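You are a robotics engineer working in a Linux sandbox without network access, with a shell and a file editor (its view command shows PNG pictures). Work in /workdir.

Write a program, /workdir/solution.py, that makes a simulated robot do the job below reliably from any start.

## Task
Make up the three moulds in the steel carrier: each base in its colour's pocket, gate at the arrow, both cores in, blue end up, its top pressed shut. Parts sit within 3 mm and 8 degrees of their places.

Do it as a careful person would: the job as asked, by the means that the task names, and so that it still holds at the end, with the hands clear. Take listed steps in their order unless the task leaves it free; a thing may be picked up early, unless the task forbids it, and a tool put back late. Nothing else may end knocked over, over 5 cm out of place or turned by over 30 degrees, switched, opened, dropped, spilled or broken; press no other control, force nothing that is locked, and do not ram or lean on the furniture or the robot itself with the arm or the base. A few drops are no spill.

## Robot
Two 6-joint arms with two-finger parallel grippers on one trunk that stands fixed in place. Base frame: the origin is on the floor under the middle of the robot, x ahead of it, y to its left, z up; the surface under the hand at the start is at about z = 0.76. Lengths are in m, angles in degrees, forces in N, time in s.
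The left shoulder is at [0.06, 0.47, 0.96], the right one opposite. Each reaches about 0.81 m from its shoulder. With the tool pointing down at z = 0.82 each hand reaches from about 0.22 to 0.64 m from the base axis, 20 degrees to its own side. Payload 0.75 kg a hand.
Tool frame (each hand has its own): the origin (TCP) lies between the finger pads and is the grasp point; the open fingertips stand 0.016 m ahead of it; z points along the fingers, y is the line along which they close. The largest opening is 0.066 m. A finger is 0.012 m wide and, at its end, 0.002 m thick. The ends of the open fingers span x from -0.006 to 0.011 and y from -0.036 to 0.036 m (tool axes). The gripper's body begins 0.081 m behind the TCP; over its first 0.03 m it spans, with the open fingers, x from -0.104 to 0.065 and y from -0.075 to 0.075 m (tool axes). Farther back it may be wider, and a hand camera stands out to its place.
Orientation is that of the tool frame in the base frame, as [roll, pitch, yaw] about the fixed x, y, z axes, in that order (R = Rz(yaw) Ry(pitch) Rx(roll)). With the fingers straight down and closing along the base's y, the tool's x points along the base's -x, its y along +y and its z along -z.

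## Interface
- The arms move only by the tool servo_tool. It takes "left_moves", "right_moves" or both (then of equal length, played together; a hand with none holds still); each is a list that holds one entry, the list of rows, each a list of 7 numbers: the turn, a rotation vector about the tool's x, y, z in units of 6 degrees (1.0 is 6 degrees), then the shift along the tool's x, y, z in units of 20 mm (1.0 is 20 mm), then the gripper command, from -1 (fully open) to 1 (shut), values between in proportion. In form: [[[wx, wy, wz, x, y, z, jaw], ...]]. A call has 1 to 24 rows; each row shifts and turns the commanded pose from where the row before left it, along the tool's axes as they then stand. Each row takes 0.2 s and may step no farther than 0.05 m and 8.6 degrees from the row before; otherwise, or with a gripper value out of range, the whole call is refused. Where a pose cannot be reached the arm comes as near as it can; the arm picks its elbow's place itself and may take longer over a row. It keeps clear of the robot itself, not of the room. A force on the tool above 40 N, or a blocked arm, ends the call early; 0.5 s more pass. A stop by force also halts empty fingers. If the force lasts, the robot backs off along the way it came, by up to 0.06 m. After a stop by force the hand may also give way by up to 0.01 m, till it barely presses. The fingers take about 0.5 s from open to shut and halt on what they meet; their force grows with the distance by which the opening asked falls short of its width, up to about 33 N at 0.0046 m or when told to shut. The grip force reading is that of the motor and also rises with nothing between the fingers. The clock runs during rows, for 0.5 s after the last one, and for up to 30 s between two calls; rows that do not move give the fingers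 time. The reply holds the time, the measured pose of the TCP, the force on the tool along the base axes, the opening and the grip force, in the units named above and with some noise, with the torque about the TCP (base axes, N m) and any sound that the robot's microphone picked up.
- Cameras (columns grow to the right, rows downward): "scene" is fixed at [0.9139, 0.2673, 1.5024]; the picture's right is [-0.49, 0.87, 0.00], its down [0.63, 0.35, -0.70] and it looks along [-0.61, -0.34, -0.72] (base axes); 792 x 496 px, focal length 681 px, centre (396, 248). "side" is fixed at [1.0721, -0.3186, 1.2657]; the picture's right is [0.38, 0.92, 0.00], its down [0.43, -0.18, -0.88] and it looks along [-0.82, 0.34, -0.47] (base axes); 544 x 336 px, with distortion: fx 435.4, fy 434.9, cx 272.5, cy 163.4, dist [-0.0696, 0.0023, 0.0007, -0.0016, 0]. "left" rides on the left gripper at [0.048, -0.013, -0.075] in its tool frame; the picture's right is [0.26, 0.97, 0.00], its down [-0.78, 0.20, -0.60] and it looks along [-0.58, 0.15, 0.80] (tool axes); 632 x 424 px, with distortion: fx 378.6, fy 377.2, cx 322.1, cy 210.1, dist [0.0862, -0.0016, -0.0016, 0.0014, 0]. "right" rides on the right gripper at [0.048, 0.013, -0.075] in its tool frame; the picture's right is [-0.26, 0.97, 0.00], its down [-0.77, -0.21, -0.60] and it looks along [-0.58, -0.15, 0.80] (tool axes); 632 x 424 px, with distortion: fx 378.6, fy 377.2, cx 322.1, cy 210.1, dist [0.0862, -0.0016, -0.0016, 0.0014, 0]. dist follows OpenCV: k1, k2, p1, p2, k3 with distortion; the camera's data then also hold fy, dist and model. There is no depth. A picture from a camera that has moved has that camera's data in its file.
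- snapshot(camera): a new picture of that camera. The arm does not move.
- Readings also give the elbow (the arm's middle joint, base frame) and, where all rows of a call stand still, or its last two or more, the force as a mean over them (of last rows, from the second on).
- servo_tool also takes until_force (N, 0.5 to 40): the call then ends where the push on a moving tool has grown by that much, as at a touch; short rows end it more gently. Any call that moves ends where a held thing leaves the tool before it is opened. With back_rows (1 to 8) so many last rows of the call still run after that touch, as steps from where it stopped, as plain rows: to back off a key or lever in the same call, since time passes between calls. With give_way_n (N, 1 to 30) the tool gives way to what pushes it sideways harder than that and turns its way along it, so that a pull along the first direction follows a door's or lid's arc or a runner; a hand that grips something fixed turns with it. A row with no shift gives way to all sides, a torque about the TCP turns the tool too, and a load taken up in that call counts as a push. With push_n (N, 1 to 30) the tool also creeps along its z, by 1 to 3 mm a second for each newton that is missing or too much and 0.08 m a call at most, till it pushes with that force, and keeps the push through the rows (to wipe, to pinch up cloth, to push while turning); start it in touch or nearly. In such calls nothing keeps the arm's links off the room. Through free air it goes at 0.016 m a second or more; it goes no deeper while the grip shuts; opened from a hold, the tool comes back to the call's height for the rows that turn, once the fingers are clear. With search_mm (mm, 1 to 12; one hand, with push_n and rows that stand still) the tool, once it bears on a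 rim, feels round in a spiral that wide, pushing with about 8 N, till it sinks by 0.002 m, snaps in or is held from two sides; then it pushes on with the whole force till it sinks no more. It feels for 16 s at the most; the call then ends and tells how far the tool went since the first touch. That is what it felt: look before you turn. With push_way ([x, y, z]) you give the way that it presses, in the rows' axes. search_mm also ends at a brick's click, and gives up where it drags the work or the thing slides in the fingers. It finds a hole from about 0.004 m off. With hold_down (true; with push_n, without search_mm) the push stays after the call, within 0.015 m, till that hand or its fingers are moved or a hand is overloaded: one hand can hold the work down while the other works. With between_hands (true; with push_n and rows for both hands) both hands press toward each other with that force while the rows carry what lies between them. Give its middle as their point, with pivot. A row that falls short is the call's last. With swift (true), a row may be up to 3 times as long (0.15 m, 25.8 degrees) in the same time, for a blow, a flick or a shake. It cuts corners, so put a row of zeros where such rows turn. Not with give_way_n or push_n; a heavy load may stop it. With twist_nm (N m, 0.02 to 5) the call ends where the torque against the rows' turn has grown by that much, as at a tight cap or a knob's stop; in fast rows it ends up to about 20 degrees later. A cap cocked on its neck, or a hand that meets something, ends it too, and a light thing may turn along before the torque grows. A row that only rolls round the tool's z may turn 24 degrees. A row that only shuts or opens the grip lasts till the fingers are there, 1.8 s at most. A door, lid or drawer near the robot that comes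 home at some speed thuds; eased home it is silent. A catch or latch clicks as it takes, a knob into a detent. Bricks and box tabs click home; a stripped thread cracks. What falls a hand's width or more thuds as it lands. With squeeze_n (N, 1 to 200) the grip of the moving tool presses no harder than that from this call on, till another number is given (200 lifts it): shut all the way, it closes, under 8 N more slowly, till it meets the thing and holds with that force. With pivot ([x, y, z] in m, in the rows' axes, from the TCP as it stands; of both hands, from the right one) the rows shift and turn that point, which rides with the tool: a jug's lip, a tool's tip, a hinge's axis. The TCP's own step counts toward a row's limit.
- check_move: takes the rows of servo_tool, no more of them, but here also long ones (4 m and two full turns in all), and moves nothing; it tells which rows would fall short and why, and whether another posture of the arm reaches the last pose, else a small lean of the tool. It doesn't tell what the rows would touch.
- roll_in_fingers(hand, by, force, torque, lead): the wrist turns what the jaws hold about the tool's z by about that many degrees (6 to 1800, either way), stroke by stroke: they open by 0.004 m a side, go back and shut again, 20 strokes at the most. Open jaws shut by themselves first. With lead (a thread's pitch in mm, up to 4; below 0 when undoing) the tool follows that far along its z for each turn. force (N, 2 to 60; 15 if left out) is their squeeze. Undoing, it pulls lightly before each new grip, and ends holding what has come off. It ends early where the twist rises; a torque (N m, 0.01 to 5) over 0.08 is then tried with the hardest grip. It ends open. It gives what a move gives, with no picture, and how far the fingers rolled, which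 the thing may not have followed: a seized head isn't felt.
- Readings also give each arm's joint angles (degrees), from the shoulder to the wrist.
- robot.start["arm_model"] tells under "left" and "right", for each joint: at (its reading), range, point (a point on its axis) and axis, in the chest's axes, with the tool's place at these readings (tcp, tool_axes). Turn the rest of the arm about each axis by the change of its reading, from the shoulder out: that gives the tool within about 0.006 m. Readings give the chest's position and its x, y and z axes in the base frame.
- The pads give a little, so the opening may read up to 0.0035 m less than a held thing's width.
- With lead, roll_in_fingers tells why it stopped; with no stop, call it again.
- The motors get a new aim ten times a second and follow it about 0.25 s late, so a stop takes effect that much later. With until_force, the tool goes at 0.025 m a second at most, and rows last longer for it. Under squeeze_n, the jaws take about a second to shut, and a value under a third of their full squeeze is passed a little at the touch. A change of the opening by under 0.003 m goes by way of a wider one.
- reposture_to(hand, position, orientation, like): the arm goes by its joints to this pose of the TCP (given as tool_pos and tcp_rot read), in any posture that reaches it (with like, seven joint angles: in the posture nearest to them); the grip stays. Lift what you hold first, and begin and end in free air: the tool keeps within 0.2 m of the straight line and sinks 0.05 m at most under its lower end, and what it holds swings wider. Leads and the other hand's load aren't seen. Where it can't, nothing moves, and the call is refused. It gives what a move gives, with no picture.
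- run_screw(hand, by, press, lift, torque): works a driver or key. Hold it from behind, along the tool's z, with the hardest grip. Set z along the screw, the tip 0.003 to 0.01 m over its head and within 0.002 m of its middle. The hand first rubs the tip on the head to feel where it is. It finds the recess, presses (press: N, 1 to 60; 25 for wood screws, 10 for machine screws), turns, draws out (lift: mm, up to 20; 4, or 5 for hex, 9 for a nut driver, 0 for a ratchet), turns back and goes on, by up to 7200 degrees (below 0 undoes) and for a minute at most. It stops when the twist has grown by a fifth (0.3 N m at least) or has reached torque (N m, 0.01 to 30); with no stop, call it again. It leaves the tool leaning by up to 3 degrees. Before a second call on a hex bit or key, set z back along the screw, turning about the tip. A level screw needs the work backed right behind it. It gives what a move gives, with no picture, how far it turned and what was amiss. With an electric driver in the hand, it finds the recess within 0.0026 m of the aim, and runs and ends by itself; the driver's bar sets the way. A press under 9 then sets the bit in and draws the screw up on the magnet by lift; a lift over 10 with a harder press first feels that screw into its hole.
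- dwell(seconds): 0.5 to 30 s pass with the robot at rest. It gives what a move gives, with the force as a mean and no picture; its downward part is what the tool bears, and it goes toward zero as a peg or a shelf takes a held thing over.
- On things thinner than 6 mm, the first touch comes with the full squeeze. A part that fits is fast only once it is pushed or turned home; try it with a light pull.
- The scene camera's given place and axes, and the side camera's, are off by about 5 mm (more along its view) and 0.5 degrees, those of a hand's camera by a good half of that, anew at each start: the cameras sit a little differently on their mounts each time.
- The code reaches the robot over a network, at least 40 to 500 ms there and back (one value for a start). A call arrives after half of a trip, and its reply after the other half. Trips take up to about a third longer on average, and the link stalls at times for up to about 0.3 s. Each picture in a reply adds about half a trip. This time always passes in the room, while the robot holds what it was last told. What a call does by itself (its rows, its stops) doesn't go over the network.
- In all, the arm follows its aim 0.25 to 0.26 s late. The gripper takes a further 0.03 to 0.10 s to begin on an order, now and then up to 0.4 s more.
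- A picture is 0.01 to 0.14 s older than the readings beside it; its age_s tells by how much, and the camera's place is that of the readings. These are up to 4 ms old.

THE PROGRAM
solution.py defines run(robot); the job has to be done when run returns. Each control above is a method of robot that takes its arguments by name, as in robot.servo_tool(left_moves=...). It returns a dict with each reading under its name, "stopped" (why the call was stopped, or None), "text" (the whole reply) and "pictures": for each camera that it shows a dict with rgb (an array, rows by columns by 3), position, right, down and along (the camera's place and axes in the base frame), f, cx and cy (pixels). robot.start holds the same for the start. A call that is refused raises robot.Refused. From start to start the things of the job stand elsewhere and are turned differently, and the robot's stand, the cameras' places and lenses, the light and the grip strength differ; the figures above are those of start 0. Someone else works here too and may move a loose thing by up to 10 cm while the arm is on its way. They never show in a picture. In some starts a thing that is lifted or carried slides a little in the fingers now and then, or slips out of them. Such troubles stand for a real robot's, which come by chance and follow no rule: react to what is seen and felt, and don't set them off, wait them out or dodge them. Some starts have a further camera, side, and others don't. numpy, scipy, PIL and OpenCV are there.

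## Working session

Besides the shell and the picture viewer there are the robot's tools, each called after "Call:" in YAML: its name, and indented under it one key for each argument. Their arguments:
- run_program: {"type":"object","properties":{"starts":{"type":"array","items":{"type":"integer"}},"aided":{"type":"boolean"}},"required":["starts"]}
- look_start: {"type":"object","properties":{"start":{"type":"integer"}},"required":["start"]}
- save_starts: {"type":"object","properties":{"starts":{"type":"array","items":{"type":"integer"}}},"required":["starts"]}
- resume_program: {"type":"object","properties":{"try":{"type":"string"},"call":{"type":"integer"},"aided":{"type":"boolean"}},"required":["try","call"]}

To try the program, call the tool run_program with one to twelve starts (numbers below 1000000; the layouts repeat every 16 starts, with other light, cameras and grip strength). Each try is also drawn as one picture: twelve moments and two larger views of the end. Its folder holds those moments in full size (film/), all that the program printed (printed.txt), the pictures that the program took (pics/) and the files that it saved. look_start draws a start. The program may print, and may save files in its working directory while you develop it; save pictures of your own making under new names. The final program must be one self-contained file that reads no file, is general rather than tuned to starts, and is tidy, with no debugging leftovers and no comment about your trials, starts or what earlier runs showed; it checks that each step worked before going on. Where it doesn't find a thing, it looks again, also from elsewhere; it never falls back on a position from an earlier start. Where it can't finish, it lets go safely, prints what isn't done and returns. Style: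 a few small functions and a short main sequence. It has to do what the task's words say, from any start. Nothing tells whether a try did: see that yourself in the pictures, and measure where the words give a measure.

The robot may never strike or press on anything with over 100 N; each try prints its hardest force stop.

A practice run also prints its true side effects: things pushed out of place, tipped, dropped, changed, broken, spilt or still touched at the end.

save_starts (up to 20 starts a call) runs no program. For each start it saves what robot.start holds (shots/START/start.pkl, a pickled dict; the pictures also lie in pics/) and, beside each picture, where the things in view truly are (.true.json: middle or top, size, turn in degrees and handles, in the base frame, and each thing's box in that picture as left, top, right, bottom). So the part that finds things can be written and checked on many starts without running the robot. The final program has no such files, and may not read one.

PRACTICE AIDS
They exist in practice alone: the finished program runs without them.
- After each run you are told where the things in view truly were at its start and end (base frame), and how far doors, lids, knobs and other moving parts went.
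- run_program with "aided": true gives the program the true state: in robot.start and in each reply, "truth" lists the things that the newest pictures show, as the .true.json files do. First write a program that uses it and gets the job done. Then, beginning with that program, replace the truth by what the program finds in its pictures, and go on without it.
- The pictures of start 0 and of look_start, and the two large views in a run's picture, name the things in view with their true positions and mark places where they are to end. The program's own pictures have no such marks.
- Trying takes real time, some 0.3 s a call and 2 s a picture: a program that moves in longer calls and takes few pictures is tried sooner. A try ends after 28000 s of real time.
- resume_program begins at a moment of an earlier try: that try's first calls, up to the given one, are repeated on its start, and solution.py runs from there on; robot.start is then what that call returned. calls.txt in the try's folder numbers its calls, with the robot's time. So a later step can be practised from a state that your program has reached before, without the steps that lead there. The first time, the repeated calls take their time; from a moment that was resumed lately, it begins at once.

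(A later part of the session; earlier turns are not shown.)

```bash
cd /workdir && sed -n 520,1000p solution.py
```

```text
PAD = shift(3 * MM, 0, 13 * MM)                         # where the fingertips grip, in the tool frame
TIP = shift(3 * MM, 0, 16.5 * MM)
BODY = np.array([[x, y, z] for x0, x1, half, z in ((-104, -35, 28, -81), (-35, 35, 75, -81), (35, 65, 36, -70))
                 for x in np.linspace(x0, x1, 4) for y in np.linspace(-half, half, 7)]) * MM
TRUNK = 0.2                                             # the wrists keep this far from the robot's axis
OVERHANG = (0.45, 0.33)                                 # beyond this corner hangs the wax injector's control box


def intrusion(tools):
    """How far the gripper's body reaches in toward the control box at these tool poses."""
    return np.maximum((apply(tools, BODY)[..., :2] - OVERHANG).min(-1).max(-1), 0)


class Arm:
    """One arm. Its joints are heading, shoulder, elbow, forearm roll, wrist pitch and wrist roll."""

    def __init__(self, robot, side):
        model = robot.start["arm_model"][side]
        joints = np.array(model["point"])
        self.robot, self.side, self.sign = robot, side, 1 if side == "left" else -1
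        self.shoulder = joints[1] + robot.start["chest position"]
        self.links = norm([joints[3] - joints[1], joints[5] - joints[3], model["tcp"] - joints[5]], axis=1)
        self.take(robot.start)
        self.given_mount = self.mount = inv(self.forward(self.q)) @ camera_of(robot.start["pictures"][side])
        self.white = table_colour(robot.start["pictures"][side]["rgb"])
        self.errors, self.mount_score = np.zeros(len(ERROR_SIZES)), 0.6
        self.aim, self.aim_known, self.jaw = self.q, False, WIDE_OPEN
        self.extra_lead = np.zeros((2, 6))
        self.held, self.in_hand = None, None
        self.rest = shift(0.28, 0.33 * self.sign, TABLE + 0.22) @ DOWN

    def take(self, reply):
        turned = Rotation.from_euler("xyz", reply[f"{self.side}_tcp_rot"], degrees=True).as_matrix()
        self.q = self.inverse(pose(turned, reply[f"{self.side}_tool_pos"]))
        self.opening = reply[f"{self.side}_gripper_width"]
        self.force, self.reply = reply[f"{self.side}_wrist_force"], reply

    def forward(self, q):
        q, (upper, fore, hand) = np.moveaxis(q, -1, 0), self.links
        return (shift(*self.shoulder) @ turn("z", q[0]) @ turn("y", q[1]) @ shift(upper) @ turn("y", q[2]) @ shift(fore)
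                @ turn("x", q[3]) @ turn("y", q[4]) @ turn("x", q[5]) @ shift(hand) @ FLANGE)

    def inverse(self, T):
        upper, fore, hand = self.links
        x, y, z = np.moveaxis(T[..., :3, 3] - hand * T[..., :3, 2] - self.shoulder, -1, 0)
        elbow = np.arccos(np.clip((x * x + y * y + z * z - upper ** 2 - fore ** 2) / (2 * upper * fore), -1, 0.985))
        heading = np.arctan2(y, x)
        pitch = -np.arctan2(z, np.hypot(x, y)) - np.arctan2(fore * np.sin(elbow), upper + fore * np.cos(elbow))
        W = turn("y", -pitch - elbow) @ turn("z", -heading) @ T @ FLANGE.T
        return np.stack([heading, pitch, elbow, np.arctan2(W[..., 1, 0], -W[..., 2, 0]),
                         np.arccos(np.clip(W[..., 0, 0], -1, 1)), np.arctan2(W[..., 0, 1], W[..., 0, 2])], -1)

    @staticmethod
    def misreading(q, errors):
        """By how much the joints truly stand beyond their readings q."""
        upper, fore, hand = np.cos([q[..., 1], q[..., 1] + q[..., 2], q[..., 1] + q[..., 2] + q[..., 4]])
        bending = np.stack([upper + fore - 1.6, fore - 0.8, hand], -1) * errors[6:9]
        return errors[:6] + bending @ np.eye(6)[[1, 2, 4]]

    def camera(self, q, errors=None):
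        errors = self.errors if errors is None else errors
        return shift(*errors[15:]) @ self.forward(q + self.misreading(q, errors)) @ exp(errors[9:15]) @ self.given_mount

    @property
    def tool(self):
        """The true pose of the tool."""
        return self.camera(self.q) @ inv(self.mount)

    def joints(self, T):
        """The readings at which the tool truly has the pose T."""
        true = self.inverse(shift(*-self.errors[15:]) @ T @ self.mount @ inv(exp(self.errors[9:15]) @ self.given_mount))
        return true - self.misreading(true - self.misreading(true, self.errors), self.errors)

    def room(self, T):
        """How far the joints are from their limits at the pose T; below zero it is out of reach."""
        q, wrist = self.joints(T), T[..., :2, 3] - self.links[2] * T[..., :2, 2]
        return np.minimum(np.minimum(q - JOINT_LOW, JOINT_HIGH - q).min(-1), 5 * (norm(wrist, axis=-1) - TRUNK))

    def lowest(self, T):
        """How low the gripper, or what it holds, hangs at the pose T."""
        points = [BODY, finger(self.jaw, -1), finger(self.jaw, 1)]
        if self.held:
            points.append(replace(self.held, T=self.in_hand).corners())
        return apply(T, np.concatenate(points))[..., 2].min(-1)

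    def lead(self, q, way):
        """How far the command has to lie beyond q against weight and friction, for joints going that way."""
        lever = self.links[0] * np.cos(q[1]) + self.links[1] * np.cos(q[1] + q[2])
        sag = np.array([0, 2.9 * lever, 0.27, 0, 0.05, 0]) * DEG
        friction = np.array([0.17, 0.3 + 1.5 * lever, 0.3, 0.15, 0.28, 0.15]) * DEG
        return way * friction - sag + np.where(way > 0, *self.extra_lead) * abs(way)

    def send(self, aims):
        """Plays commanded joint angles as rows; tells whether they ran to their end."""
        path = [self.aim]
        for aim in aims:
            distance, angle = apart(self.forward(path[-1]), self.forward(aim))
            path += list(np.linspace(path[-1], aim, 2 + int(max(distance / 0.045, angle / (7.8 * DEG))))[1:])
        poses = self.forward(np.array(path))
        rows = np.c_[log(inv(poses[:-1]) @ poses[1:]) / ROW_UNITS, np.full(len(path) - 1, 1 - 2 * self.jaw / WIDE_OPEN)]
        for first in range(0, len(rows), 24):
            try:
                self.take(self.robot.servo_tool(**{f"{self.side}_moves": [rows[first:first + 24].tolist()]}))
            except self.robot.Refused:
                self.aim = path[first]
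                return False
            if self.reply["stopped"] or "out of reach" in self.reply["text"]:
                self.aim, self.aim_known = self.q + self.lead(self.q, 0), False
                return False
        self.aim = path[-1]
        return True

    def path(self, T, pace):
        """Joint readings on the way to T, easing out, and lifted where the tool would dip between the ends."""
        goal = self.joints(T)
        count = 2 + int(max(apart(self.tool, T)[0] / pace, abs(goal - self.q).max() / (6 * DEG)))
        share = np.sin(np.linspace(0, np.pi / 2, count + 1))
        tools = self.camera(self.q + np.outer(share, goal - self.q)) @ inv(self.mount)
        lowest = self.lowest(tools)
        return self.joints(shift(z=np.maximum(np.interp(share, (0, 1), lowest[[0, -1]]) - lowest - MM, 0)) @ tools)

    def go(self, T, pace=20 * MM, free=True):
        """Moves the tool to T. In free air it learns the joints' friction as it goes."""
        path = self.path(T, pace)
        ways = np.sign(np.diff(path, axis=0)) * (np.ptp(path, axis=0) > 0.05 * DEG)
        if not self.send([np.where(way, q + self.lead(q, way), self.aim) for q, way in zip(path[1:], ways)]):
            return False
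        if free and np.all(ways == ways[0]):
            self.extra_lead = np.clip(self.extra_lead + 0.4 * (path[-1] - self.q) * [ways[0] > 0, ways[0] < 0], -DEG, DEG)
        return True

    def settle(self, T, within=0.7 * MM, tries=5):
        """Goes to T and corrects until the tool reads that it is there."""
        for _ in range(tries):
            now = self.tool
            miss = now[:3, 3] - T[:3, 3]
            if norm(miss * [1, 1, 0.3]) < within and apart(now, T)[1] < 0.8 * DEG:
                break
            if not self.go(T):
                return False
        return True

    def lower(self, T, free=False):
        """Sinks to T in short steps, each a gentle push at most; returns how far above T it stays."""
        extra = 0
        while (above := self.tool[2, 3] - T[2, 3]) > 2 * MM and extra < 5 * MM:
            self.go(shift(z=max(above - 6 * MM, 0) - extra) @ T, 5 * MM, free)
            stalled = self.tool[2, 3] - T[2, 3] > above - 1.5 * MM
            extra = stalled * (extra + (5 if self.force[2] > 5 else 2.5) * MM)
        return above

    def push(self, T, force):
        """Pushes straight down at the pose T: each joint is led by as much as it gives under that force."""
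        q = self.joints(T)
        heights = (self.forward(q + 1e-4 * np.eye(7, 6)) @ TIP)[:, 2, 3]
        aim = q + self.lead(q, 0) - force * (heights[:6] - heights[6]) / 1e-4 / STIFFNESS
        return self.send(np.linspace(self.aim, aim, 4)[1:])

    def swing(self, T):
        """Goes to T through free air by the joints, which also makes the command known anew."""
        goal = self.joints(T)
        goal += self.lead(goal, 0)
        aim = self.forward(goal)
        try:
            self.take(self.robot.reposture_to(hand=self.side, position=aim[:3, 3].tolist(),
                                              orientation=Rotation.from_matrix(aim[:3, :3]).as_euler("xyz", True).tolist()))
        except self.robot.Refused:
            return self.go(T)
        self.aim, self.aim_known = goal, not self.reply["stopped"]
        return self.aim_known

    def open_to(self, opening):
        self.jaw = min(opening, WIDE_OPEN)
        return self.send([self.aim])

    def picture(self):
        """A new picture from the hand's camera; the joint readings are renewed from its place."""
        picture = self.robot.snapshot(camera=self.side)["pictures"][self.side]
        self.q = self.inverse(camera_of(picture) @ inv(self.given_mount))
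        return picture

    def shot(self, picture, opening):
        camera = self.camera(self.inverse(camera_of(picture) @ inv(self.given_mount)))
        return Shot(picture, self.white, camera, camera @ inv(self.mount), opening)

    def viewpoint(self, x, y, height, heading, lean=0):
        """A tool pose that shows the table at x, y; heading and lean are in degrees."""
        facing = turn("z", heading * DEG) @ turn("y", lean * DEG) @ DOWN
        return shift(x, y, TABLE) @ facing @ shift(0.3 * height - 0.015, z=-height)

    def rise(self, z):
        """Lifts the tool straight up until nothing of it hangs below the height z."""
        lift = z - self.lowest(self.tool)
        return lift < 8 * MM or self.go(shift(z=lift) @ self.tool)

    def park(self):
        if apart(self.tool, self.rest)[0] > 0.05:
            self.rise(TABLE + 0.085)
            self.go(self.rest, 30 * MM)


# ---------------------------------------------------------------- what is known of the table

# The left hand's views of the table (x, y, height, heading, lean); the right hand's mirror them.
WIDE_VIEWS = [(0.31, 0.28, 0.22, -20, 12), (0.33, 0.09, 0.23, 0, 15), (0.45, 0.11, 0.21, -10, 5),
              (0.42, 0.23, 0.21, -80, 10), (0.36, 0.14, 0.21, -170, 10)]
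# Views of single things for calibration: height, heading, lean.
CLOSE_VIEWS = [(0.12, -120, 0), (0.11, -50, 0), (0.13, -5, -20), (0.14, 70, -10), (0.12, 20, 15)]
CELL, GRID_START, GRID_SHAPE = 2 * MM, np.array([0.05, -0.6]), (375, 600)
GRID = np.moveaxis(np.indices(GRID_SHAPE), 0, -1) * CELL + GRID_START
SURE = 4                                                # the most evidence for bare table that a cell keeps
# How far a thing may be from where it is expected: a known one, a seated one, a new one, a dropped one.
# The carrier and what sits in it are held so tightly that a glimpse of one corner cannot shift them.
KNOWN = dict.fromkeys(SIZE, spread(0.4, 3, 3, 1.5)) | {"carrier": spread(0.07, 0.12, 0.22, 0.15)}
SNUG = dict.fromkeys(SIZE, spread(0.07, 0.2, 0.15, 0.1)) | {"top": spread(0.2, 0.3, 0.2, 0.35)}
FLAT, ASKEW = spread(0.5, 20, 10, 1.5), spread(12, 20, 10, 5)
FLOORS = TABLE + np.array([0, 10, 20, 32, 48]) * MM       # what a dropped thing may come to rest on


def sighting(arm, shot, thing):
    """What one picture tells about an arm's errors: joints, thing, its pose from the camera, weight."""
    axes = np.kron(np.eye(2), thing.T[:3, :3])
    doubt = inv(axes.T @ thing.weight @ axes + np.eye(6)) + np.diag(spread(0.4, 0.15, 0.3, 0.4) ** 2)
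    return arm, arm.q, (thing.kind, thing.colour), shot.view @ thing.T, np.linalg.cholesky(inv(doubt)).T


def calibrate(arms, sightings):
    """Finds the arms' errors with which all sighted things lie still and flat on the table."""
    owners, q, names, seen, weights = zip(*sightings)
    q, seen, weights, count = np.array(q), np.array(seen), np.array(weights), len(arms) * len(ERROR_SIZES)
    which = np.unique([" ".join(name) for name in names], return_inverse=True)[1]

    def poses(scaled):
        cameras = [arm.camera(q, errors * ERROR_SIZES) for arm, errors in zip(arms, scaled.reshape(len(arms), -1))]
        return np.array([cameras[arms.index(arm)][k] for k, arm in enumerate(owners)]) @ seen

    def misses(guess):
        x, y, yaw = guess[count:].reshape(-1, 3)[which].T
        steps = log(inv(poses(guess[:count])) @ shift(x, y, TABLE) @ turn("z", yaw))
        return np.r_[(weights @ steps[..., None]).ravel(), guess[:count]]

    scaled = np.concatenate([arm.errors / ERROR_SIZES for arm in arms])
    now = poses(scaled)
    places = np.c_[now[:, :2, 3], now[:, :2, 0]]
    places = [np.median(places[which == k], 0) for k in range(which.max() + 1)]
    guess = np.r_[scaled, np.ravel([(x, y, np.arctan2(sin, cos)) for x, y, cos, sin in places])]
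    for loss in "soft_l1", "cauchy":
        guess = least_squares(misses, guess, loss=loss, f_scale=2.5, x_scale="jac", max_nfev=25).x
    for arm, errors in zip(arms, guess[:count].reshape(len(arms), -1)):
        arm.errors = errors * ERROR_SIZES


def survey(arms):
    """Shows both hands the table, finds their fingers and errors, and returns the pictures."""
    sightings, pictures = [], []

    def view(arm, T):
        arm.go(T, 30 * MM)
        pictures.append((arm, arm.picture()))
        shot = arm.shot(pictures[-1][1], arm.opening)
        fingers = fit_fingers(shot, arm.opening)
        if fingers[1] > arm.mount_score:
            arm.mount, arm.mount_score = inv(shot.view @ fingers[0]), fingers[1]
        things = discover(shot, [], POCKETS, spread(4, 20, 20, 20), stances=[True])
        sightings.extend(sighting(arm, shot, thing) for thing in things)
        return {(thing.kind, thing.colour): thing.middle for thing in things}

    for arm in arms:
        arm.swing(arm.rest)
    for arm in arms:
        places = {}
        for x, y, height, heading, lean in WIDE_VIEWS:
            places |= view(arm, arm.viewpoint(x, y * arm.sign, height, heading * arm.sign, lean))
        for index, (height, heading, lean) in enumerate(CLOSE_VIEWS):
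            views = [arm.viewpoint(x, y, height, heading * arm.sign, lean) for x, y, _ in places.values()]
            views = sorted((T for T in views if arm.room(T) > 0 and not intrusion(T)),
                           key=lambda T: norm(T[:3, 3] - arm.shoulder))
            if views:
                view(arm, views[-1 if index < 4 else len(views) // 2])
        arm.park()
    if sightings:
        calibrate(arms, sightings)
    return pictures


def cells(points):
    """The row and column in the table's grid below each point."""
    index = np.clip(np.rint((points[..., :2] - GRID_START) / CELL), 0, np.array(GRID_SHAPE) - 1).astype(int)
    return index[..., 0], index[..., 1]


def grid_outline(points):
    return cv2.convexHull(np.int32(cells(points)[::-1]).T.copy())


def disc(radius):
    return cv2.getStructuringElement(cv2.MORPH_ELLIPSE, (2 * round(radius / CELL) + 1,) * 2)


class Bench:
    """The things on the table as last seen, and where the table is bare."""

    def __init__(self, arms):
        self.arms, self.things = arms, []
        self.plain = np.zeros(GRID_SHAPE, np.float32)   # the evidence for and against bare table
        self.table = np.zeros(GRID_SHAPE, np.uint8)     # where things have stood, and all between
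        self.hints = []                                 # paint and place of what may be a lost thing
        self.visited, self.failed = [], []              # places searched, tool poses that did not work
        self.stances, self.faces = {}, {}               # how each mould is pressed, and how high its base is felt

    @property
    def bare(self):
        return self.plain > 0

    def find(self, kind, colour=None, holder=None):
        return [thing for thing in self.things
                if thing.kind == kind and colour in (None, thing.colour) and holder in (None, thing.holder)]

    def others(self, *things):
        return [thing for thing in self.things if thing not in things]

    def group(self, thing):
        """A thing with all that is seated in it."""
        return [thing] + [part for rider in self.things if rider.holder is thing for part in self.group(rider)]

    def put(self, thing, T):
        move = T @ inv(thing.T)
        for part in self.group(thing):
            part.T = move @ part.T

    def forget(self, thing):
        self.things = self.others(*self.group(thing))
        self.hints.append((thing.colour, *thing.middle[:2]))

    def missing(self):
        """The paints of the things that are not on the map."""
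        paints = [colour for colour in POCKETS if not (self.find("carrier") and self.find("base", colour) and self.find("top", colour))]
        return paints + ["blue"] * (sum(len(self.find(kind)) - COUNT[kind] for kind in CORES) < 0)

    def look(self, arm, in_seat=False):
        shot = arm.shot(arm.picture(), arm.opening)
        if arm.held:
            self.follow_held(arm, shot, in_seat)
        self.update(shot, arm.held)
        return shot

    def follow_held(self, arm, shot, in_seat):
        """Measures how the held thing sits in the fingers. In its seat too little of it shows to tell much."""
        thing, pads, scene = arm.held, shot.tool @ PAD, self.others(arm.held)
        thing.T = shot.tool @ arm.in_hand
        doubt = np.array([DEG] * 3 + [MM] * 3) * (0.3 if in_seat else 1.5)
        seen = fit(shot, [thing], scene, doubt, pads, (12, 6, 3, 3))
        if seen.score < 0.7 and not in_seat:
            doubt = np.array([2 * DEG, 8 * DEG, 2 * DEG, 4 * MM, 1.5 * MM, 4 * MM])
            slides = [shift(z=-drop * MM) @ pads @ turn("y", pitch * DEG) @ inv(pads)
                      for pitch, drop in product((-15, 0, 15), (0, 5, 10))]
            slid = [fit(shot, [replace(thing, T=slide @ thing.T)], scene, doubt, pads, (24, 12, 6, 3, 3)) for slide in slides]
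            least = 0.6 * outlines(shot, [thing], scene)[3]
            slid = [option for option in slid if option.score > seen.score + 0.15 and outlines(shot, [option], scene)[3] > least]
            seen = max(slid, key=lambda option: option.score, default=seen)
        thing.T, thing.score, arm.in_hand = seen.T, seen.score, inv(shot.tool) @ seen.T

    def update(self, shot, held=None):
        """Corrects the map by a picture: follows the known things, drops those gone, adds new ones."""
        seen = [None]
        for thing in [thing for kind in SIZE for thing in self.find(kind) if thing is not held]:
            if self.follow(shot, thing, may_be_gone=thing.holder in seen):
                seen.append(thing)
        for kind, colour, holder in self.free_seats():
            lost = colour in self.missing() if kind in CORES else not self.find(kind, colour)
            if lost and (new := self.seated(shot, kind, colour, holder)):
                self.add(new)
        for new in discover(shot, self.things, self.missing(), FLAT):
            self.add(new)
        self.note_hints(shot)
        self.mark_bare(shot)

    def add(self, new):
        """Puts a thing on the map. If there is only one like it, it has left its old place."""
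        same = self.find(new.kind, new.colour) if new.kind not in CORES else []
        if not any(arm.held in same for arm in self.arms):
            new.holder = next((holder for holder in self.holders_for(new) if sits_in(new, holder)), None)
            self.things = self.others(*same) + [new]

    def follow(self, shot, thing, may_be_gone):
        """Moves a thing to where the picture shows it, or forgets it if it is plainly gone; tells if it shows."""
        move, single = settled(thing) @ inv(thing.T), len(self.group(thing)) == 1
        group, scene = [replace(part, T=move @ part.T) for part in self.group(thing)], self.others(*self.group(thing))
        points, _, _, visible = outlines(shot, group, scene)
        if len(points) < 25 or not near(shot, points.mean(0)) or (visible < 0.3 and single and thing.kind != "carrier"):
            return False
        if thing.holder:
            seen = fit(shot, group, scene, SNUG[thing.kind], reaches=(6, 3))
        else:
            seen = fit(shot, group, scene, KNOWN[thing.kind])
        thing.score = seen.score
        if seen.score > 0.55:
            self.put(thing, seen.T)
        elif single and may_be_gone and seen.score < 0.3 and visible > (0.4 if thing.holder or thing.kind == "carrier" else 0.6):
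            self.forget(thing)
        return seen.score > 0.55

    def free_seats(self):
        """The seats that are ready for a thing, as its kind and colour and the holder."""
        seats = [("base", colour, carrier) for carrier in self.find("carrier") for colour in POCKETS
                 if not self.find("base", colour, carrier)]
        for base in (base for base in self.find("base") if base.holder and not self.find("top", holder=base)):
            seats += [(kind, "blue", base) for kind in CORES if not self.find(kind, holder=base)] or [("top", base.colour, base)]
        return seats

    def holders_for(self, thing):
        return [holder for kind, colour, holder in self.free_seats() if (kind, colour) == (thing.kind, thing.colour)]

    def seated(self, shot, kind, colour, holder):
        """The thing in this seat, if the picture shows it there."""
        thing = Thing(kind, colour, seat_of(kind, holder, colour))
        seen = fit(shot, [thing], self.things, 4 * SNUG[kind], reaches=(5, 3, 3))
        shown = outlines(shot, [seen], self.things)[3] > 0.3 and near(shot, seen.middle) and marks(shot, seen) >= 0.5
        return seen if shown and seen.score > 0.7 and sits_in(seen, holder) else None

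    def note_hints(self, shot):
        """Notes the patches of paint that no known thing explains."""
        taken = silhouettes(shot, self.things, 6) | shot.blind
        for paint in *POCKETS, "blue":
            for blob in blobs(shot, paint, taken):
                x, y, _, area = footprint(shot, blob, TABLE + 20 * MM)
                if (60 < area < 1200 if paint == "blue" else 600 < area < 8000) and norm(shot.eye - [x, y, TABLE]) < 0.5:
                    self.hints.append((paint, x, y))

    def identify(self, shot, thing):
        """Decides anew from a close picture what a loose thing is and how it lies; None if it is gone."""
        matches = thing in self.things and thing.score > 0.55
        for new in discover(shot, self.others(thing), [thing.colour], FLAT, [True] if matches and thing.upright else [True, False]):
            if new.kind != "carrier" and norm(new.middle - thing.middle) < 15 * MM:
                new.T = min(twins(new.kind, new.T), key=lambda T: apart(T, thing.T)[1])
                self.things = self.others(thing)
                self.add(new)
                return new
        if not matches and thing in self.things:
            self.forget(thing)
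        return thing if matches else None

    def mark_bare(self, shot):
        """Counts where a picture shows a wide stretch of plain table, and less where not, as shadows come and go."""
        light = cv2.GaussianBlur(shot.layers[LIGHT], (0, 0), 1.2)
        contrast = cv2.morphologyEx(light, cv2.MORPH_GRADIENT, np.ones((5, 5))) / (light + 0.1)
        plain = (contrast < 0.12) & (light > 0.35) & (np.hypot(*shot.layers[DARK + 1:LIGHT]) < 0.12 * light)
        points = np.c_[GRID.reshape(-1, 2), np.full(self.plain.size, TABLE)]
        close = np.flatnonzero(norm(points - shot.eye, axis=1) < min(0.38, 1.6 * (shot.eye[2] - TABLE)))
        pixels = shot.project(points[close])
        covered = shot.blind | shot.cover([thing.corners() for thing in self.things], 8)
        shown = ~shot.within(covered, pixels) & (apply(shot.view, points[close])[:, 2] > 0.02)
        wide, close = np.ones(GRID_SHAPE, np.uint8), close[shown]
        wide.flat[close] = shot.within(plain, pixels[shown])
        wide = cv2.morphologyEx(wide, cv2.MORPH_OPEN, disc(14 * MM))
        self.plain.flat[close] = np.clip(self.plain.flat[close] + np.where(wide.flat[close], 1, -0.5), -1.5, SURE)
        for thing in self.things:
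            if thing.kind in ("base", "top") and thing.corners()[:, 2].min() < TABLE + 2 * MM:
                cv2.fillConvexPoly(self.plain, grid_outline(thing.corners()), SURE)
        if self.things:
            cv2.fillConvexPoly(self.table, grid_outline(np.concatenate([thing.corners() for thing in self.things])), 1)

    def heights(self, without, margin):
        """A map of how high the things stand above the table, each widened by the margin."""
        heights = np.zeros(GRID_SHAPE, np.float32)
        for thing in sorted(self.others(without), key=lambda thing: thing.corners()[:, 2].max()):
            cv2.fillConvexPoly(heights, grid_outline(thing.corners()), float(thing.corners()[:, 2].max() - TABLE))
        return cv2.dilate(heights, disc(margin))

    def travel_height(self):
        """The height at which the fingers, or what they hold, clear all that stands on the table."""
        held = [arm.held for arm in self.arms]
        return max([TABLE + 32 * MM] + [thing.corners()[:, 2].max() for thing in self.others(*held)]) + 25 * MM


# ---------------------------------------------------------------- planning

GRIP_HEIGHT = {"base": 15 * MM, "top": 10 * MM, "broad": 25.5 * MM, "narrow": 25.5 * MM}
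PLAY = 10 * MM                                          # how much wider than a thing the fingers open
```

```bash
cd /workdir && sed -n 1000,1440p solution.py
```

```text
@dataclass
class Move:
    """One pick and place. Its goal is the seat, in the holder's frame, or with no holder a bare spot."""
    cost: float
    thing: Thing
    arm: Arm
    grip: np.ndarray
    width: float
    goal: np.ndarray
    holder: Thing


@cache
def grips(kind):
    """The ways to grip a thing: tool poses in its frame, widths between the fingers and costs.

    The last column tells where the camera looks along a core, and so cannot see how it leans.
    """
    across = {0: shift(z=GRIP_HEIGHT[kind]) @ turn("z", 90 * DEG), 1: shift(z=GRIP_HEIGHT[kind]),
              2: shift(z=SIZE[kind][2] / 2 * MM) @ turn("x", 90 * DEG)}
    axes = [axis for axis in across if SIZE[kind][axis] * MM + PLAY < WIDE_OPEN]
    found = [(across[axis] @ DOWN @ turn("z", flip * DEG) @ turn("y", pitch * DEG) @ shift(z=-shallow * MM) @ inv(PAD),
              SIZE[kind][axis] * MM, 0.1 * shallow + 0.05 * axis, kind in CORES and pitch > 5)
             for axis, pitch, flip, shallow in product(axes, range(-180, 180, 5), (0, 180), (0, 2.5))]
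    return [np.array(column) for column in zip(*found)]


@cache
def finger_points(opening):
    """Points on the outside of both fingers, in the tool frame."""
    levels = [(16.5 - up, np.interp(up, (0, 56), (-2, -22)), np.interp(up, (0, 56), (8, 19)), 1.7 + 0.44 * up)
              for up in (0, 5, 11, 18, 28, 40, 56)]
    return np.array([[x, side * (opening / 2 / MM + y), z] for z, x0, x1, thick in levels
                     for x in np.linspace(x0, x1, 3) for y in (0, thick) for side in (-1, 1)]) * MM


def grip_costs(bench, kind, T, maps):
    """What each arm's each grip costs on a thing at the pose T; infinite where it cannot be done."""
    poses, widths, extra, blind = grips(kind)
    tools, costs = T @ poses, np.full((len(bench.arms), len(poses)), np.inf)
    tilt = np.arccos(np.clip(-tools[:, 2, 2], -1, 1))
    usable = (tilt < 52 * DEG) & (abs(tools[:, 2, 1]) < 0.5)
    for width in np.unique(widths[usable]):
        which = np.flatnonzero(usable & (widths == width))
        fingers = apply(tools[which], finger_points(width + PLAY))
        body = apply(tools[which], BODY)
        hit, tight, risky = [[(points[..., 2] < TABLE + heights[cells(points)] + gap).any(1) for points, gap in
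                              ((fingers, 0.5 * MM), (body, 8 * MM))] for heights in maps]
        cost = extra[which] + 0.2 * blind[which] + 0.5 * (tilt[which] / (30 * DEG)) ** 2
        cost += 0.4 * np.any(tight, 0) + 0.3 * risky[0] + 1.0 * risky[1] + 100 * intrusion(tools[which]) ** 2
        for failed in bench.failed:
            cost += 0.6 * ((norm(tools[which, :3, 3] - failed[:3, 3], axis=1) < 15 * MM) & (tools[which, :3, 0] @ failed[:3, 0] > 0.9))
        for index, arm in enumerate(bench.arms):
            room = np.minimum(arm.room(tools[which]), arm.room(shift(z=0.06) @ tools[which]))
            costs[index, which] = np.where(np.any(hit, 0) | (room < 0), np.inf, cost + 0.4 * np.exp(-room / (6 * DEG)))
    return costs.ravel()


def bare_spots(bench, thing, heights):
    """Places with room to put a thing down, the best for handing it from arm to arm first."""
    def room(mask):
        return cv2.distanceTransform(np.uint8(mask), cv2.DIST_L2, 5) * CELL

    regions = cv2.connectedComponents(np.uint8(room(bench.bare | (bench.heights(None, 20 * MM) > 0)) > 10 * MM))[1]
    table = (regions == regions[cells(thing.middle)]) & (room(bench.table) > thing.size[1] / 2)
    spare = table * room(bench.bare & (heights == 0)) - max(norm(thing.size[:2]) / 2, 22 * MM)
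    stretch = np.max([norm(GRID - arm.shoulder[:2], axis=2) for arm in bench.arms], 0)
    worth = np.where(spare > 0, 2 * np.minimum(spare, 12 * MM) - np.maximum(stretch, 0.56), -np.inf)
    spots = []
    while len(spots) < 12 and worth.max() > -0.8:
        best = np.unravel_index(worth.argmax(), GRID_SHAPE)
        spots.append((*GRID[best], 0.3 * np.exp(-spare[best] / (6 * MM))))
        worth[norm(GRID - GRID[best], axis=2) < (12 + 4 * len(spots)) * MM] = -np.inf
    return spots


def plan(bench, thing, holders):
    """The first move of the cheapest way to seat a thing in one of the holders, or None. A fallen one is stood up first."""
    heights = bench.heights(thing, 2 * MM)
    maps = heights, bench.heights(thing, 6 * MM), np.where(bench.bare, 0, 25 * MM)
    places = [(T, holder, 0.0) for holder in holders for T in twins(thing.kind, seat_of(thing.kind, holder, thing.colour))]
    seats, start = len(places), grip_costs(bench, thing.kind, levelled(thing), maps)
    unseen = np.tile(4.0 * grips(thing.kind)[3], len(bench.arms))
    costs = [1.5 * grip_costs(bench, thing.kind, T, maps) + unseen for T, _, _ in places]
    if np.min(start + costs) > 1.5 or not thing.upright:
        faces = FACES[:1] if thing.upright else FACES[:5]
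        places += [(resting(thing.kind, x, y, yaw * DEG, face), None, crowded) for (x, y, crowded), yaw, face
                   in product(bare_spots(bench, thing, heights), range(0, 360, 30), faces)]
        costs += [crowded + grip_costs(bench, thing.kind, T, maps) for T, _, crowded in places[seats:]]
    costs = np.array(costs)
    remaining = np.r_[np.zeros(seats), np.full(len(places) - seats, np.inf)]
    for _ in range(3):
        remaining[seats:] = 1 + (costs[seats:] + (costs + remaining[:, None]).min(0)).min(1)
    totals = 1 + start + costs + remaining[:, None]
    totals[:0 if thing.upright else seats] = np.inf
    place, choice = np.unravel_index(totals.argmin(), totals.shape)
    arm, grip = divmod(choice, len(grips(thing.kind)[0]))
    (poses, widths, _, _), (goal, holder, _) = grips(thing.kind), places[place]
    if np.isfinite(totals.min()):
        return Move(totals.min(), thing, bench.arms[arm], poses[grip], widths[grip], inv(holder.T) @ goal if holder else goal, holder)


# ---------------------------------------------------------------- the job

ENTRY = {"base": 8 * MM, "top": 14 * MM, "broad": 18 * MM, "narrow": 18 * MM}    # depth of each seat
PRESS_SPOT = {"base": shift(15 * MM, -6 * MM, 26 * MM), "top": shift(0, -3 * MM, 20 * MM)}
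PRESS_FORCES = (8, 16, 24, 28, 28)
SHUT = 0.85 * MM                                        # the widest gap under a top that is shut
ROUNDS = 60                                             # steps of work at the most; the job takes about 20
SEARCH_PLACES = [*product((0.3, 0.42, 0.54), np.arange(-0.36, 0.37, 0.12)), (0.32, 0.46), (0.32, -0.46)]
CHANCE = np.random.default_rng(0)


def travel(bench, arm, T):
    """Brings the tool above the pose T, passing over everything with what it holds."""
    for other in bench.arms:
        if other is not arm:
            other.park()
    z = bench.travel_height()
    return (arm.rise(z) and (arm.aim_known or arm.swing(shift(z=15 * MM) @ arm.tool))
            and arm.go(shift(z=max(z - arm.lowest(T), 0)) @ T, 30 * MM))


def look_at(bench, x, y, height):
    """Shows a place on the table to the hand that reaches it best, each time from another side."""
    views = [(abs(lean) + 20 * CHANCE.random() + 100 * norm(T[:3, 3] - arm.shoulder), arm, T)
             for arm, heading, lean in product(bench.arms, range(-180, 180, 30), range(-30, 31, 15))
             if arm.room(T := arm.viewpoint(x, y, height, heading, lean)) > 0 and not intrusion(T)]
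    if views:
        _, arm, T = min(views, key=lambda view: view[0])
        arm.jaw = WIDE_OPEN
        if apart(arm.tool, T)[0] > 0.15:
            arm.park()
        travel(bench, arm, T)
        return bench.look(arm)


def search(bench, looks):
    """Looks for the things that are not on the map: at each hint of them, then all over the table."""
    def been_there(x, y):
        return sum(np.hypot(x - a, y - b) < 25 * MM for a, b in bench.visited)

    for _ in range(looks):
        paints = bench.missing()
        if not paints:
            bench.hints, bench.visited = [], []
            return
        places = [(been_there(x, y), x, y, 0.13) for paint, x, y in bench.hints if paint in paints]
        places += [(2 * been_there(x, y) + 1.5, x, y, 0.21) for x, y in SEARCH_PLACES]
        _, x, y, height = min(places, key=lambda place: place[0] + np.hypot(place[1] - 0.42, place[2]))
        bench.visited.append((x, y))
        if (shot := look_at(bench, x, y, height)) and been_there(x, y) > 1:
            for new in discover(shot, bench.things, bench.missing(), ASKEW, floors=FLOORS):
                bench.add(new)


def review(bench):
    """Takes a fresh look at each loose thing, and at the table between the arms."""
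    for thing in bench.things[:]:
        if thing.kind != "carrier" and not thing.holder and (shot := look_at(bench, *thing.middle[:2], 0.13)):
            bench.identify(shot, thing)
    for y in -0.1, 0, 0.1:
        look_at(bench, 0.34, y, 0.19)


def pick(bench, move):
    """Looks closely at the thing and, if it is as planned, grips it. Tells whether it is held."""
    arm, planned = move.arm, levelled(move.thing)
    arm.jaw = WIDE_OPEN
    travel(bench, arm, shift(z=55 * MM) @ planned @ move.grip @ shift(move.thing.size[1] / 2))
    thing = bench.identify(bench.look(arm), move.thing)
    if thing is None:
        bench.failed.append(planned @ move.grip)
        return False
    if thing.kind != move.thing.kind or np.any(np.greater(apart(thing.T, planned), (10 * MM, 12 * DEG))):
        return False
    arm.jaw = min(move.width + PLAY, WIDE_OPEN)
    depth = thing.corners()[:, 2].max() - (levelled(thing) @ move.grip @ PAD)[2, 3] + 6 * MM
    arm.go(shift(z=depth + 6 * MM) @ levelled(thing) @ move.grip)
    bench.look(arm)
    target = levelled(thing) @ move.grip
    if thing in bench.things and thing.score > 0.55:
        arm.settle(shift(z=depth + 3 * MM) @ target, 2 * MM)
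        if arm.lower(target, free=True) < 3 * MM:
            arm.settle(target, 1.2 * MM, 4)
            arm.open_to(0)
            if -5 * MM < arm.opening - move.width < 2 * MM:
                arm.held, arm.in_hand, thing.seen_from = thing, inv(arm.tool) @ levelled(thing), Thing.seen_from
                return True
            arm.open_to(move.width + PLAY)
    bench.failed.append(target)
    arm.go(shift(z=30 * MM) @ arm.tool)
    return False


class Carry:
    """A held thing on its way to its goal, which moves with the holder's place on the map."""

    def __init__(self, bench, move):
        self.bench, self.arm, self.thing, self.width = bench, move.arm, move.arm.held, move.width
        self.origin, self.holder, self.relative = levelled(self.thing), move.holder, move.goal

    @property
    def goal(self):
        return self.holder.T @ self.relative if self.holder else self.relative

    @property
    def miss(self):
        """The turn and shift, in the base's axes, by which the thing is off its goal."""
        now, goal = self.arm.tool @ self.arm.in_hand, self.goal
        return np.r_[log(now @ inv(goal))[:3], (now - goal)[:3, 3]]

    @property
    def held(self):
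        return self.arm.opening > self.width - 6 * MM

    def target(self, above):
        return shift(z=above) @ self.goal @ inv(self.arm.in_hand)

    def look(self):
        """Renews all poses by a picture; tells whether the thing is still held and can reach its goal."""
        if self.held:
            self.bench.look(self.arm)
        return (self.held and self.thing.score > 0.4 and self.holder in (None, *self.bench.things)
                and self.arm.room(self.target(0)) > -3 * DEG)

    def arrive(self):
        """Brings the thing high over its goal. A base or a top hides its seat, so it stops beside it for a look."""
        if self.holder and self.thing.kind not in CORES and POCKETS[self.thing.colour]:
            beside = (self.holder.holder or self.holder).T[:3, 0] * POCKETS[self.thing.colour]
            stops = [shift(*side * beside) @ self.target(30 * MM) for side in (-1, 1)]
            for stop in [stop for stop in stops if self.arm.room(stop) > 0][:1]:
                travel(self.bench, self.arm, stop)
                self.look()
        if self.held:
            travel(self.bench, self.arm, self.target(30 * MM))
        return self.look()

    def line_up(self, above, aside):
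        """Brings the thing over its goal, and that much aside, until a picture shows it there."""
        for _ in range(4):
            self.arm.go(shift(*aside) @ self.target(above))
            self.arm.settle(shift(*aside) @ self.target(above), 0.6 * MM, 4)
            if not self.look():
                return False
            if norm(self.miss[3:5] - aside) < 0.8 * MM and norm(self.miss[:3]) < 1.2 * DEG:
                break
        return True

    def insert(self):
        """Tries, at points on a small spiral, until the thing has sunk into its seat; tells whether it has."""
        entry = ENTRY[self.thing.kind]
        for attempt in range(12):
            aside = 0.45 * MM * np.sqrt(attempt) * np.array([np.cos(2.4 * attempt), np.sin(2.4 * attempt)])
            if not ((attempt % 3 or self.arrive()) and self.line_up(entry + 4 * MM, aside)):
                break
            for _ in range(3):
                self.arm.lower(shift(*aside) @ self.target(-3 * MM))
                self.bench.look(self.arm, in_seat=True)
                if not self.held or not 2 * MM < self.miss[5] < entry - 2 * MM:
                    break
                aside = np.zeros(2)
            if self.held and self.miss[5] < 0.42 * entry:
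                return True
        self.bench.failed.append(self.target(0))
        return False

    def work_in(self):
        """Lifts a jammed top a little and pushes it down anew, several times and each time slightly otherwise."""
        arm = self.arm
        for _ in range(3):
            target = self.goal @ exp(CHANCE.normal(0, spread(0, 0.6, 0.5, 0))) @ inv(arm.in_hand)
            arm.go(shift(z=4 * MM) @ arm.tool, 4 * MM, free=False)
            arm.settle(shift(z=5 * MM) @ target, 0.4 * MM, 2)
            arm.go(shift(z=MM) @ target, 4 * MM, free=False)
            if not (self.held and all(arm.push(target, force) for force in (10, 20, 2))):
                break

    def set_down(self):
        """Stands the thing on its goal if that is a clear spot, else on another one or back where it was."""
        def clear(T):
            below = cells(replace(self.thing, T=T).corners())
            return self.arm.room(T @ inv(self.arm.in_hand)) > -DEG and not heights[below].any() and bench.bare[below].all()

        bench = self.bench
        for attempts_left in range(3, -1, -1):
            heights = bench.heights(self.thing, 2 * MM)
            if not self.held:
                return
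            if self.holder or not clear(self.goal):
                face = max(FACES, key=lambda face: face[2, :3] @ self.goal[2, :3])
                spots = (resting(self.thing.kind, x, y, yaw * DEG, face) for (x, y, _), yaw
                         in product(bare_spots(bench, self.thing, heights), range(0, 360, 30)))
                self.holder, self.relative = None, next(filter(clear, spots), self.origin)
            self.arrive()
            heights = bench.heights(self.thing, 2 * MM)
            if self.held and (clear(self.goal) or self.relative is self.origin or not attempts_left):
                self.arm.go(self.target(10 * MM))
                self.look()
                if self.arm.lower(self.target(-3 * MM)) < 9 * MM:
                    return
                cv2.fillConvexPoly(bench.plain, grid_outline(replace(self.thing, T=self.goal).corners()), -1)

    def release(self):
        """Opens the fingers and backs off to where the camera shows the thing."""
        arm = self.arm
        self.thing.T = self.goal if self.thing.holder else arm.tool @ arm.in_hand
        arm.held = None
        arm.open_to(self.width + PLAY)
        arm.go(shift(z=30 * MM) @ arm.tool, 10 * MM)
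        arm.jaw = WIDE_OPEN
        arm.go(shift(z=15 * MM) @ arm.tool @ shift(self.thing.size[1] / 2))


def place(bench, move):
    """Carries the held thing to its goal, lets it go there and checks how it sits."""
    carry = Carry(bench, move)
    arm, thing = carry.arm, carry.thing
    arm.go(shift(z=30 * MM) @ arm.tool, 10 * MM)
    if carry.look() and move.holder and carry.insert():
        thing.holder = move.holder
    else:
        carry.set_down()
    dropped = not carry.held
    carry.release()
    thing.score = 0.0
    if dropped:
        print(f"The {thing} slipped out of the fingers and has to be found again.")
    else:
        bench.look(arm)
    if thing.score < 0.55 or (thing.holder and not sits_in(thing, thing.holder)):
        bench.forget(thing)


def stance(bench, spot):
    """The arm and the tool's pose, in the frame of a spot on a mould, for pressing there with the fingertips."""
    options = [(abs(pitch) + 30 * np.exp(-room / (6 * DEG)) + 500 * intrusion(spot @ T), arm, T)
               for arm, heading, pitch in product(bench.arms, range(0, 360, 30), range(-30, 31, 5))
               for T in [turn("z", heading * DEG) @ DOWN @ turn("y", pitch * DEG) @ inv(TIP)]
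               for room in [arm.room(shift(z=np.array([0, 0.04])) @ spot @ T).min()]]
    return min(options, key=lambda option: option[0])[1:]


def press(bench, thing):
    """Presses a seated base or top with the shut fingertips, and notes whether it is home.

    Both halves of a mould are pressed in the same stance, so that their heights as felt give the gap.
    """
    def spot():
        return seat_of(thing.kind, thing.holder, thing.colour) @ PRESS_SPOT[thing.kind]

    if thing.kind == "base" or thing.colour not in bench.stances:
        bench.stances[thing.colour] = stance(bench, spot())
    arm, touch = bench.stances[thing.colour]
    arm.jaw = WIDE_OPEN
    travel(bench, arm, shift(z=40 * MM) @ spot() @ touch)
    bench.look(arm)
    if thing in bench.things and thing.score > 0.55:
        target = spot() @ touch
        arm.open_to(0)
        arm.settle(shift(z=6 * MM) @ target, 1.5 * MM)
        arm.go(target, 4 * MM, free=False)
        if all(arm.push(target, force) for force in PRESS_FORCES) and arm.force[2] > max(PRESS_FORCES) / 2:
            face = (arm.tool @ TIP)[2, 3] - thing.size[2] * (thing.kind == "top")
            if thing.kind == "base" or thing.colour not in bench.faces:
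                bench.faces[thing.colour] = face
            thing.home = face - bench.faces[thing.colour] < SHUT and arm.tool[2, 3] - target[2, 3] < 4 * MM
        arm.go(shift(z=40 * MM) @ target, 10 * MM)
        arm.open_to(WIDE_OPEN)
        bench.look(arm)


def shut(bench, top):
    """Presses a top shut; tells whether it is. One that has jammed is gripped and worked in."""
    press(bench, top)
    if top not in bench.things:
        return False
    if top.score < 0.55 or not sits_in(top, top.holder):
        bench.forget(top)
    elif not top.home and (move := plan(bench, top, [top.holder])) and move.holder and pick(bench, move):
        print(f"The {top} stands too high and is seated anew.")
        carry = Carry(bench, move)
        carry.work_in()
        carry.release()
        bench.look(carry.arm)
    return top.home and top in bench.things


def next_move(bench):
    """The cheapest move of those next in turn: bases, cores, tops. A thing that lies on others goes first."""
    for kinds in ["base"], CORES, ["top"]:
        moves = [plan(bench, thing, bench.holders_for(thing)) for thing in bench.things
                 if thing.kind in kinds and not thing.holder and bench.holders_for(thing)]
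        if any(moves):
            return min(filter(None, moves), key=lambda move: (not bench.heights(move.thing, 0)[cells(move.thing.middle)], move.cost))


def unfinished(bench):
    """What is still to be done, in words."""
    left = []
    for colour in POCKETS:
        base = next((base for base in bench.find("base", colour) if base.holder), None)
        left += [f"{colour} base not in its pocket"] * (base is None)
        left += [f"no {kind} core in the {colour} base" for kind in CORES if not (base and bench.find(kind, holder=base))]
        left += [f"{colour} top not pressed shut"] * (not any(top.home for top in bench.find("top", colour)))
    return left


def work(bench):
    """Does one step of the job; tells whether there was one that could be done."""
    search(bench, 8)
    for base in bench.find("base"):
        if base.holder and not base.home and bench.group(base) == [base]:
            press(bench, base)
    if move := next_move(bench):
        if pick(bench, move):
            place(bench, move)
    elif not any([shut(bench, top) for top in bench.find("top") if top.holder and not top.home]):
        review(bench)
        return False
    return True


def run(robot):
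    arms = [Arm(robot, "left"), Arm(robot, "right")]
    bench = Bench(arms)
    for arm, picture in survey(arms):
        bench.update(arm.shot(picture, WIDE_OPEN))
    idle = 0
    for _ in range(ROUNDS):
        idle = 0 if work(bench) else idle + 1
        if idle > 5 or not unfinished(bench):
            break
    for arm in arms:
        arm.park()
    print("Not done: " + "; ".join(unfinished(bench)) if unfinished(bench) else "All three moulds are made up.")
```

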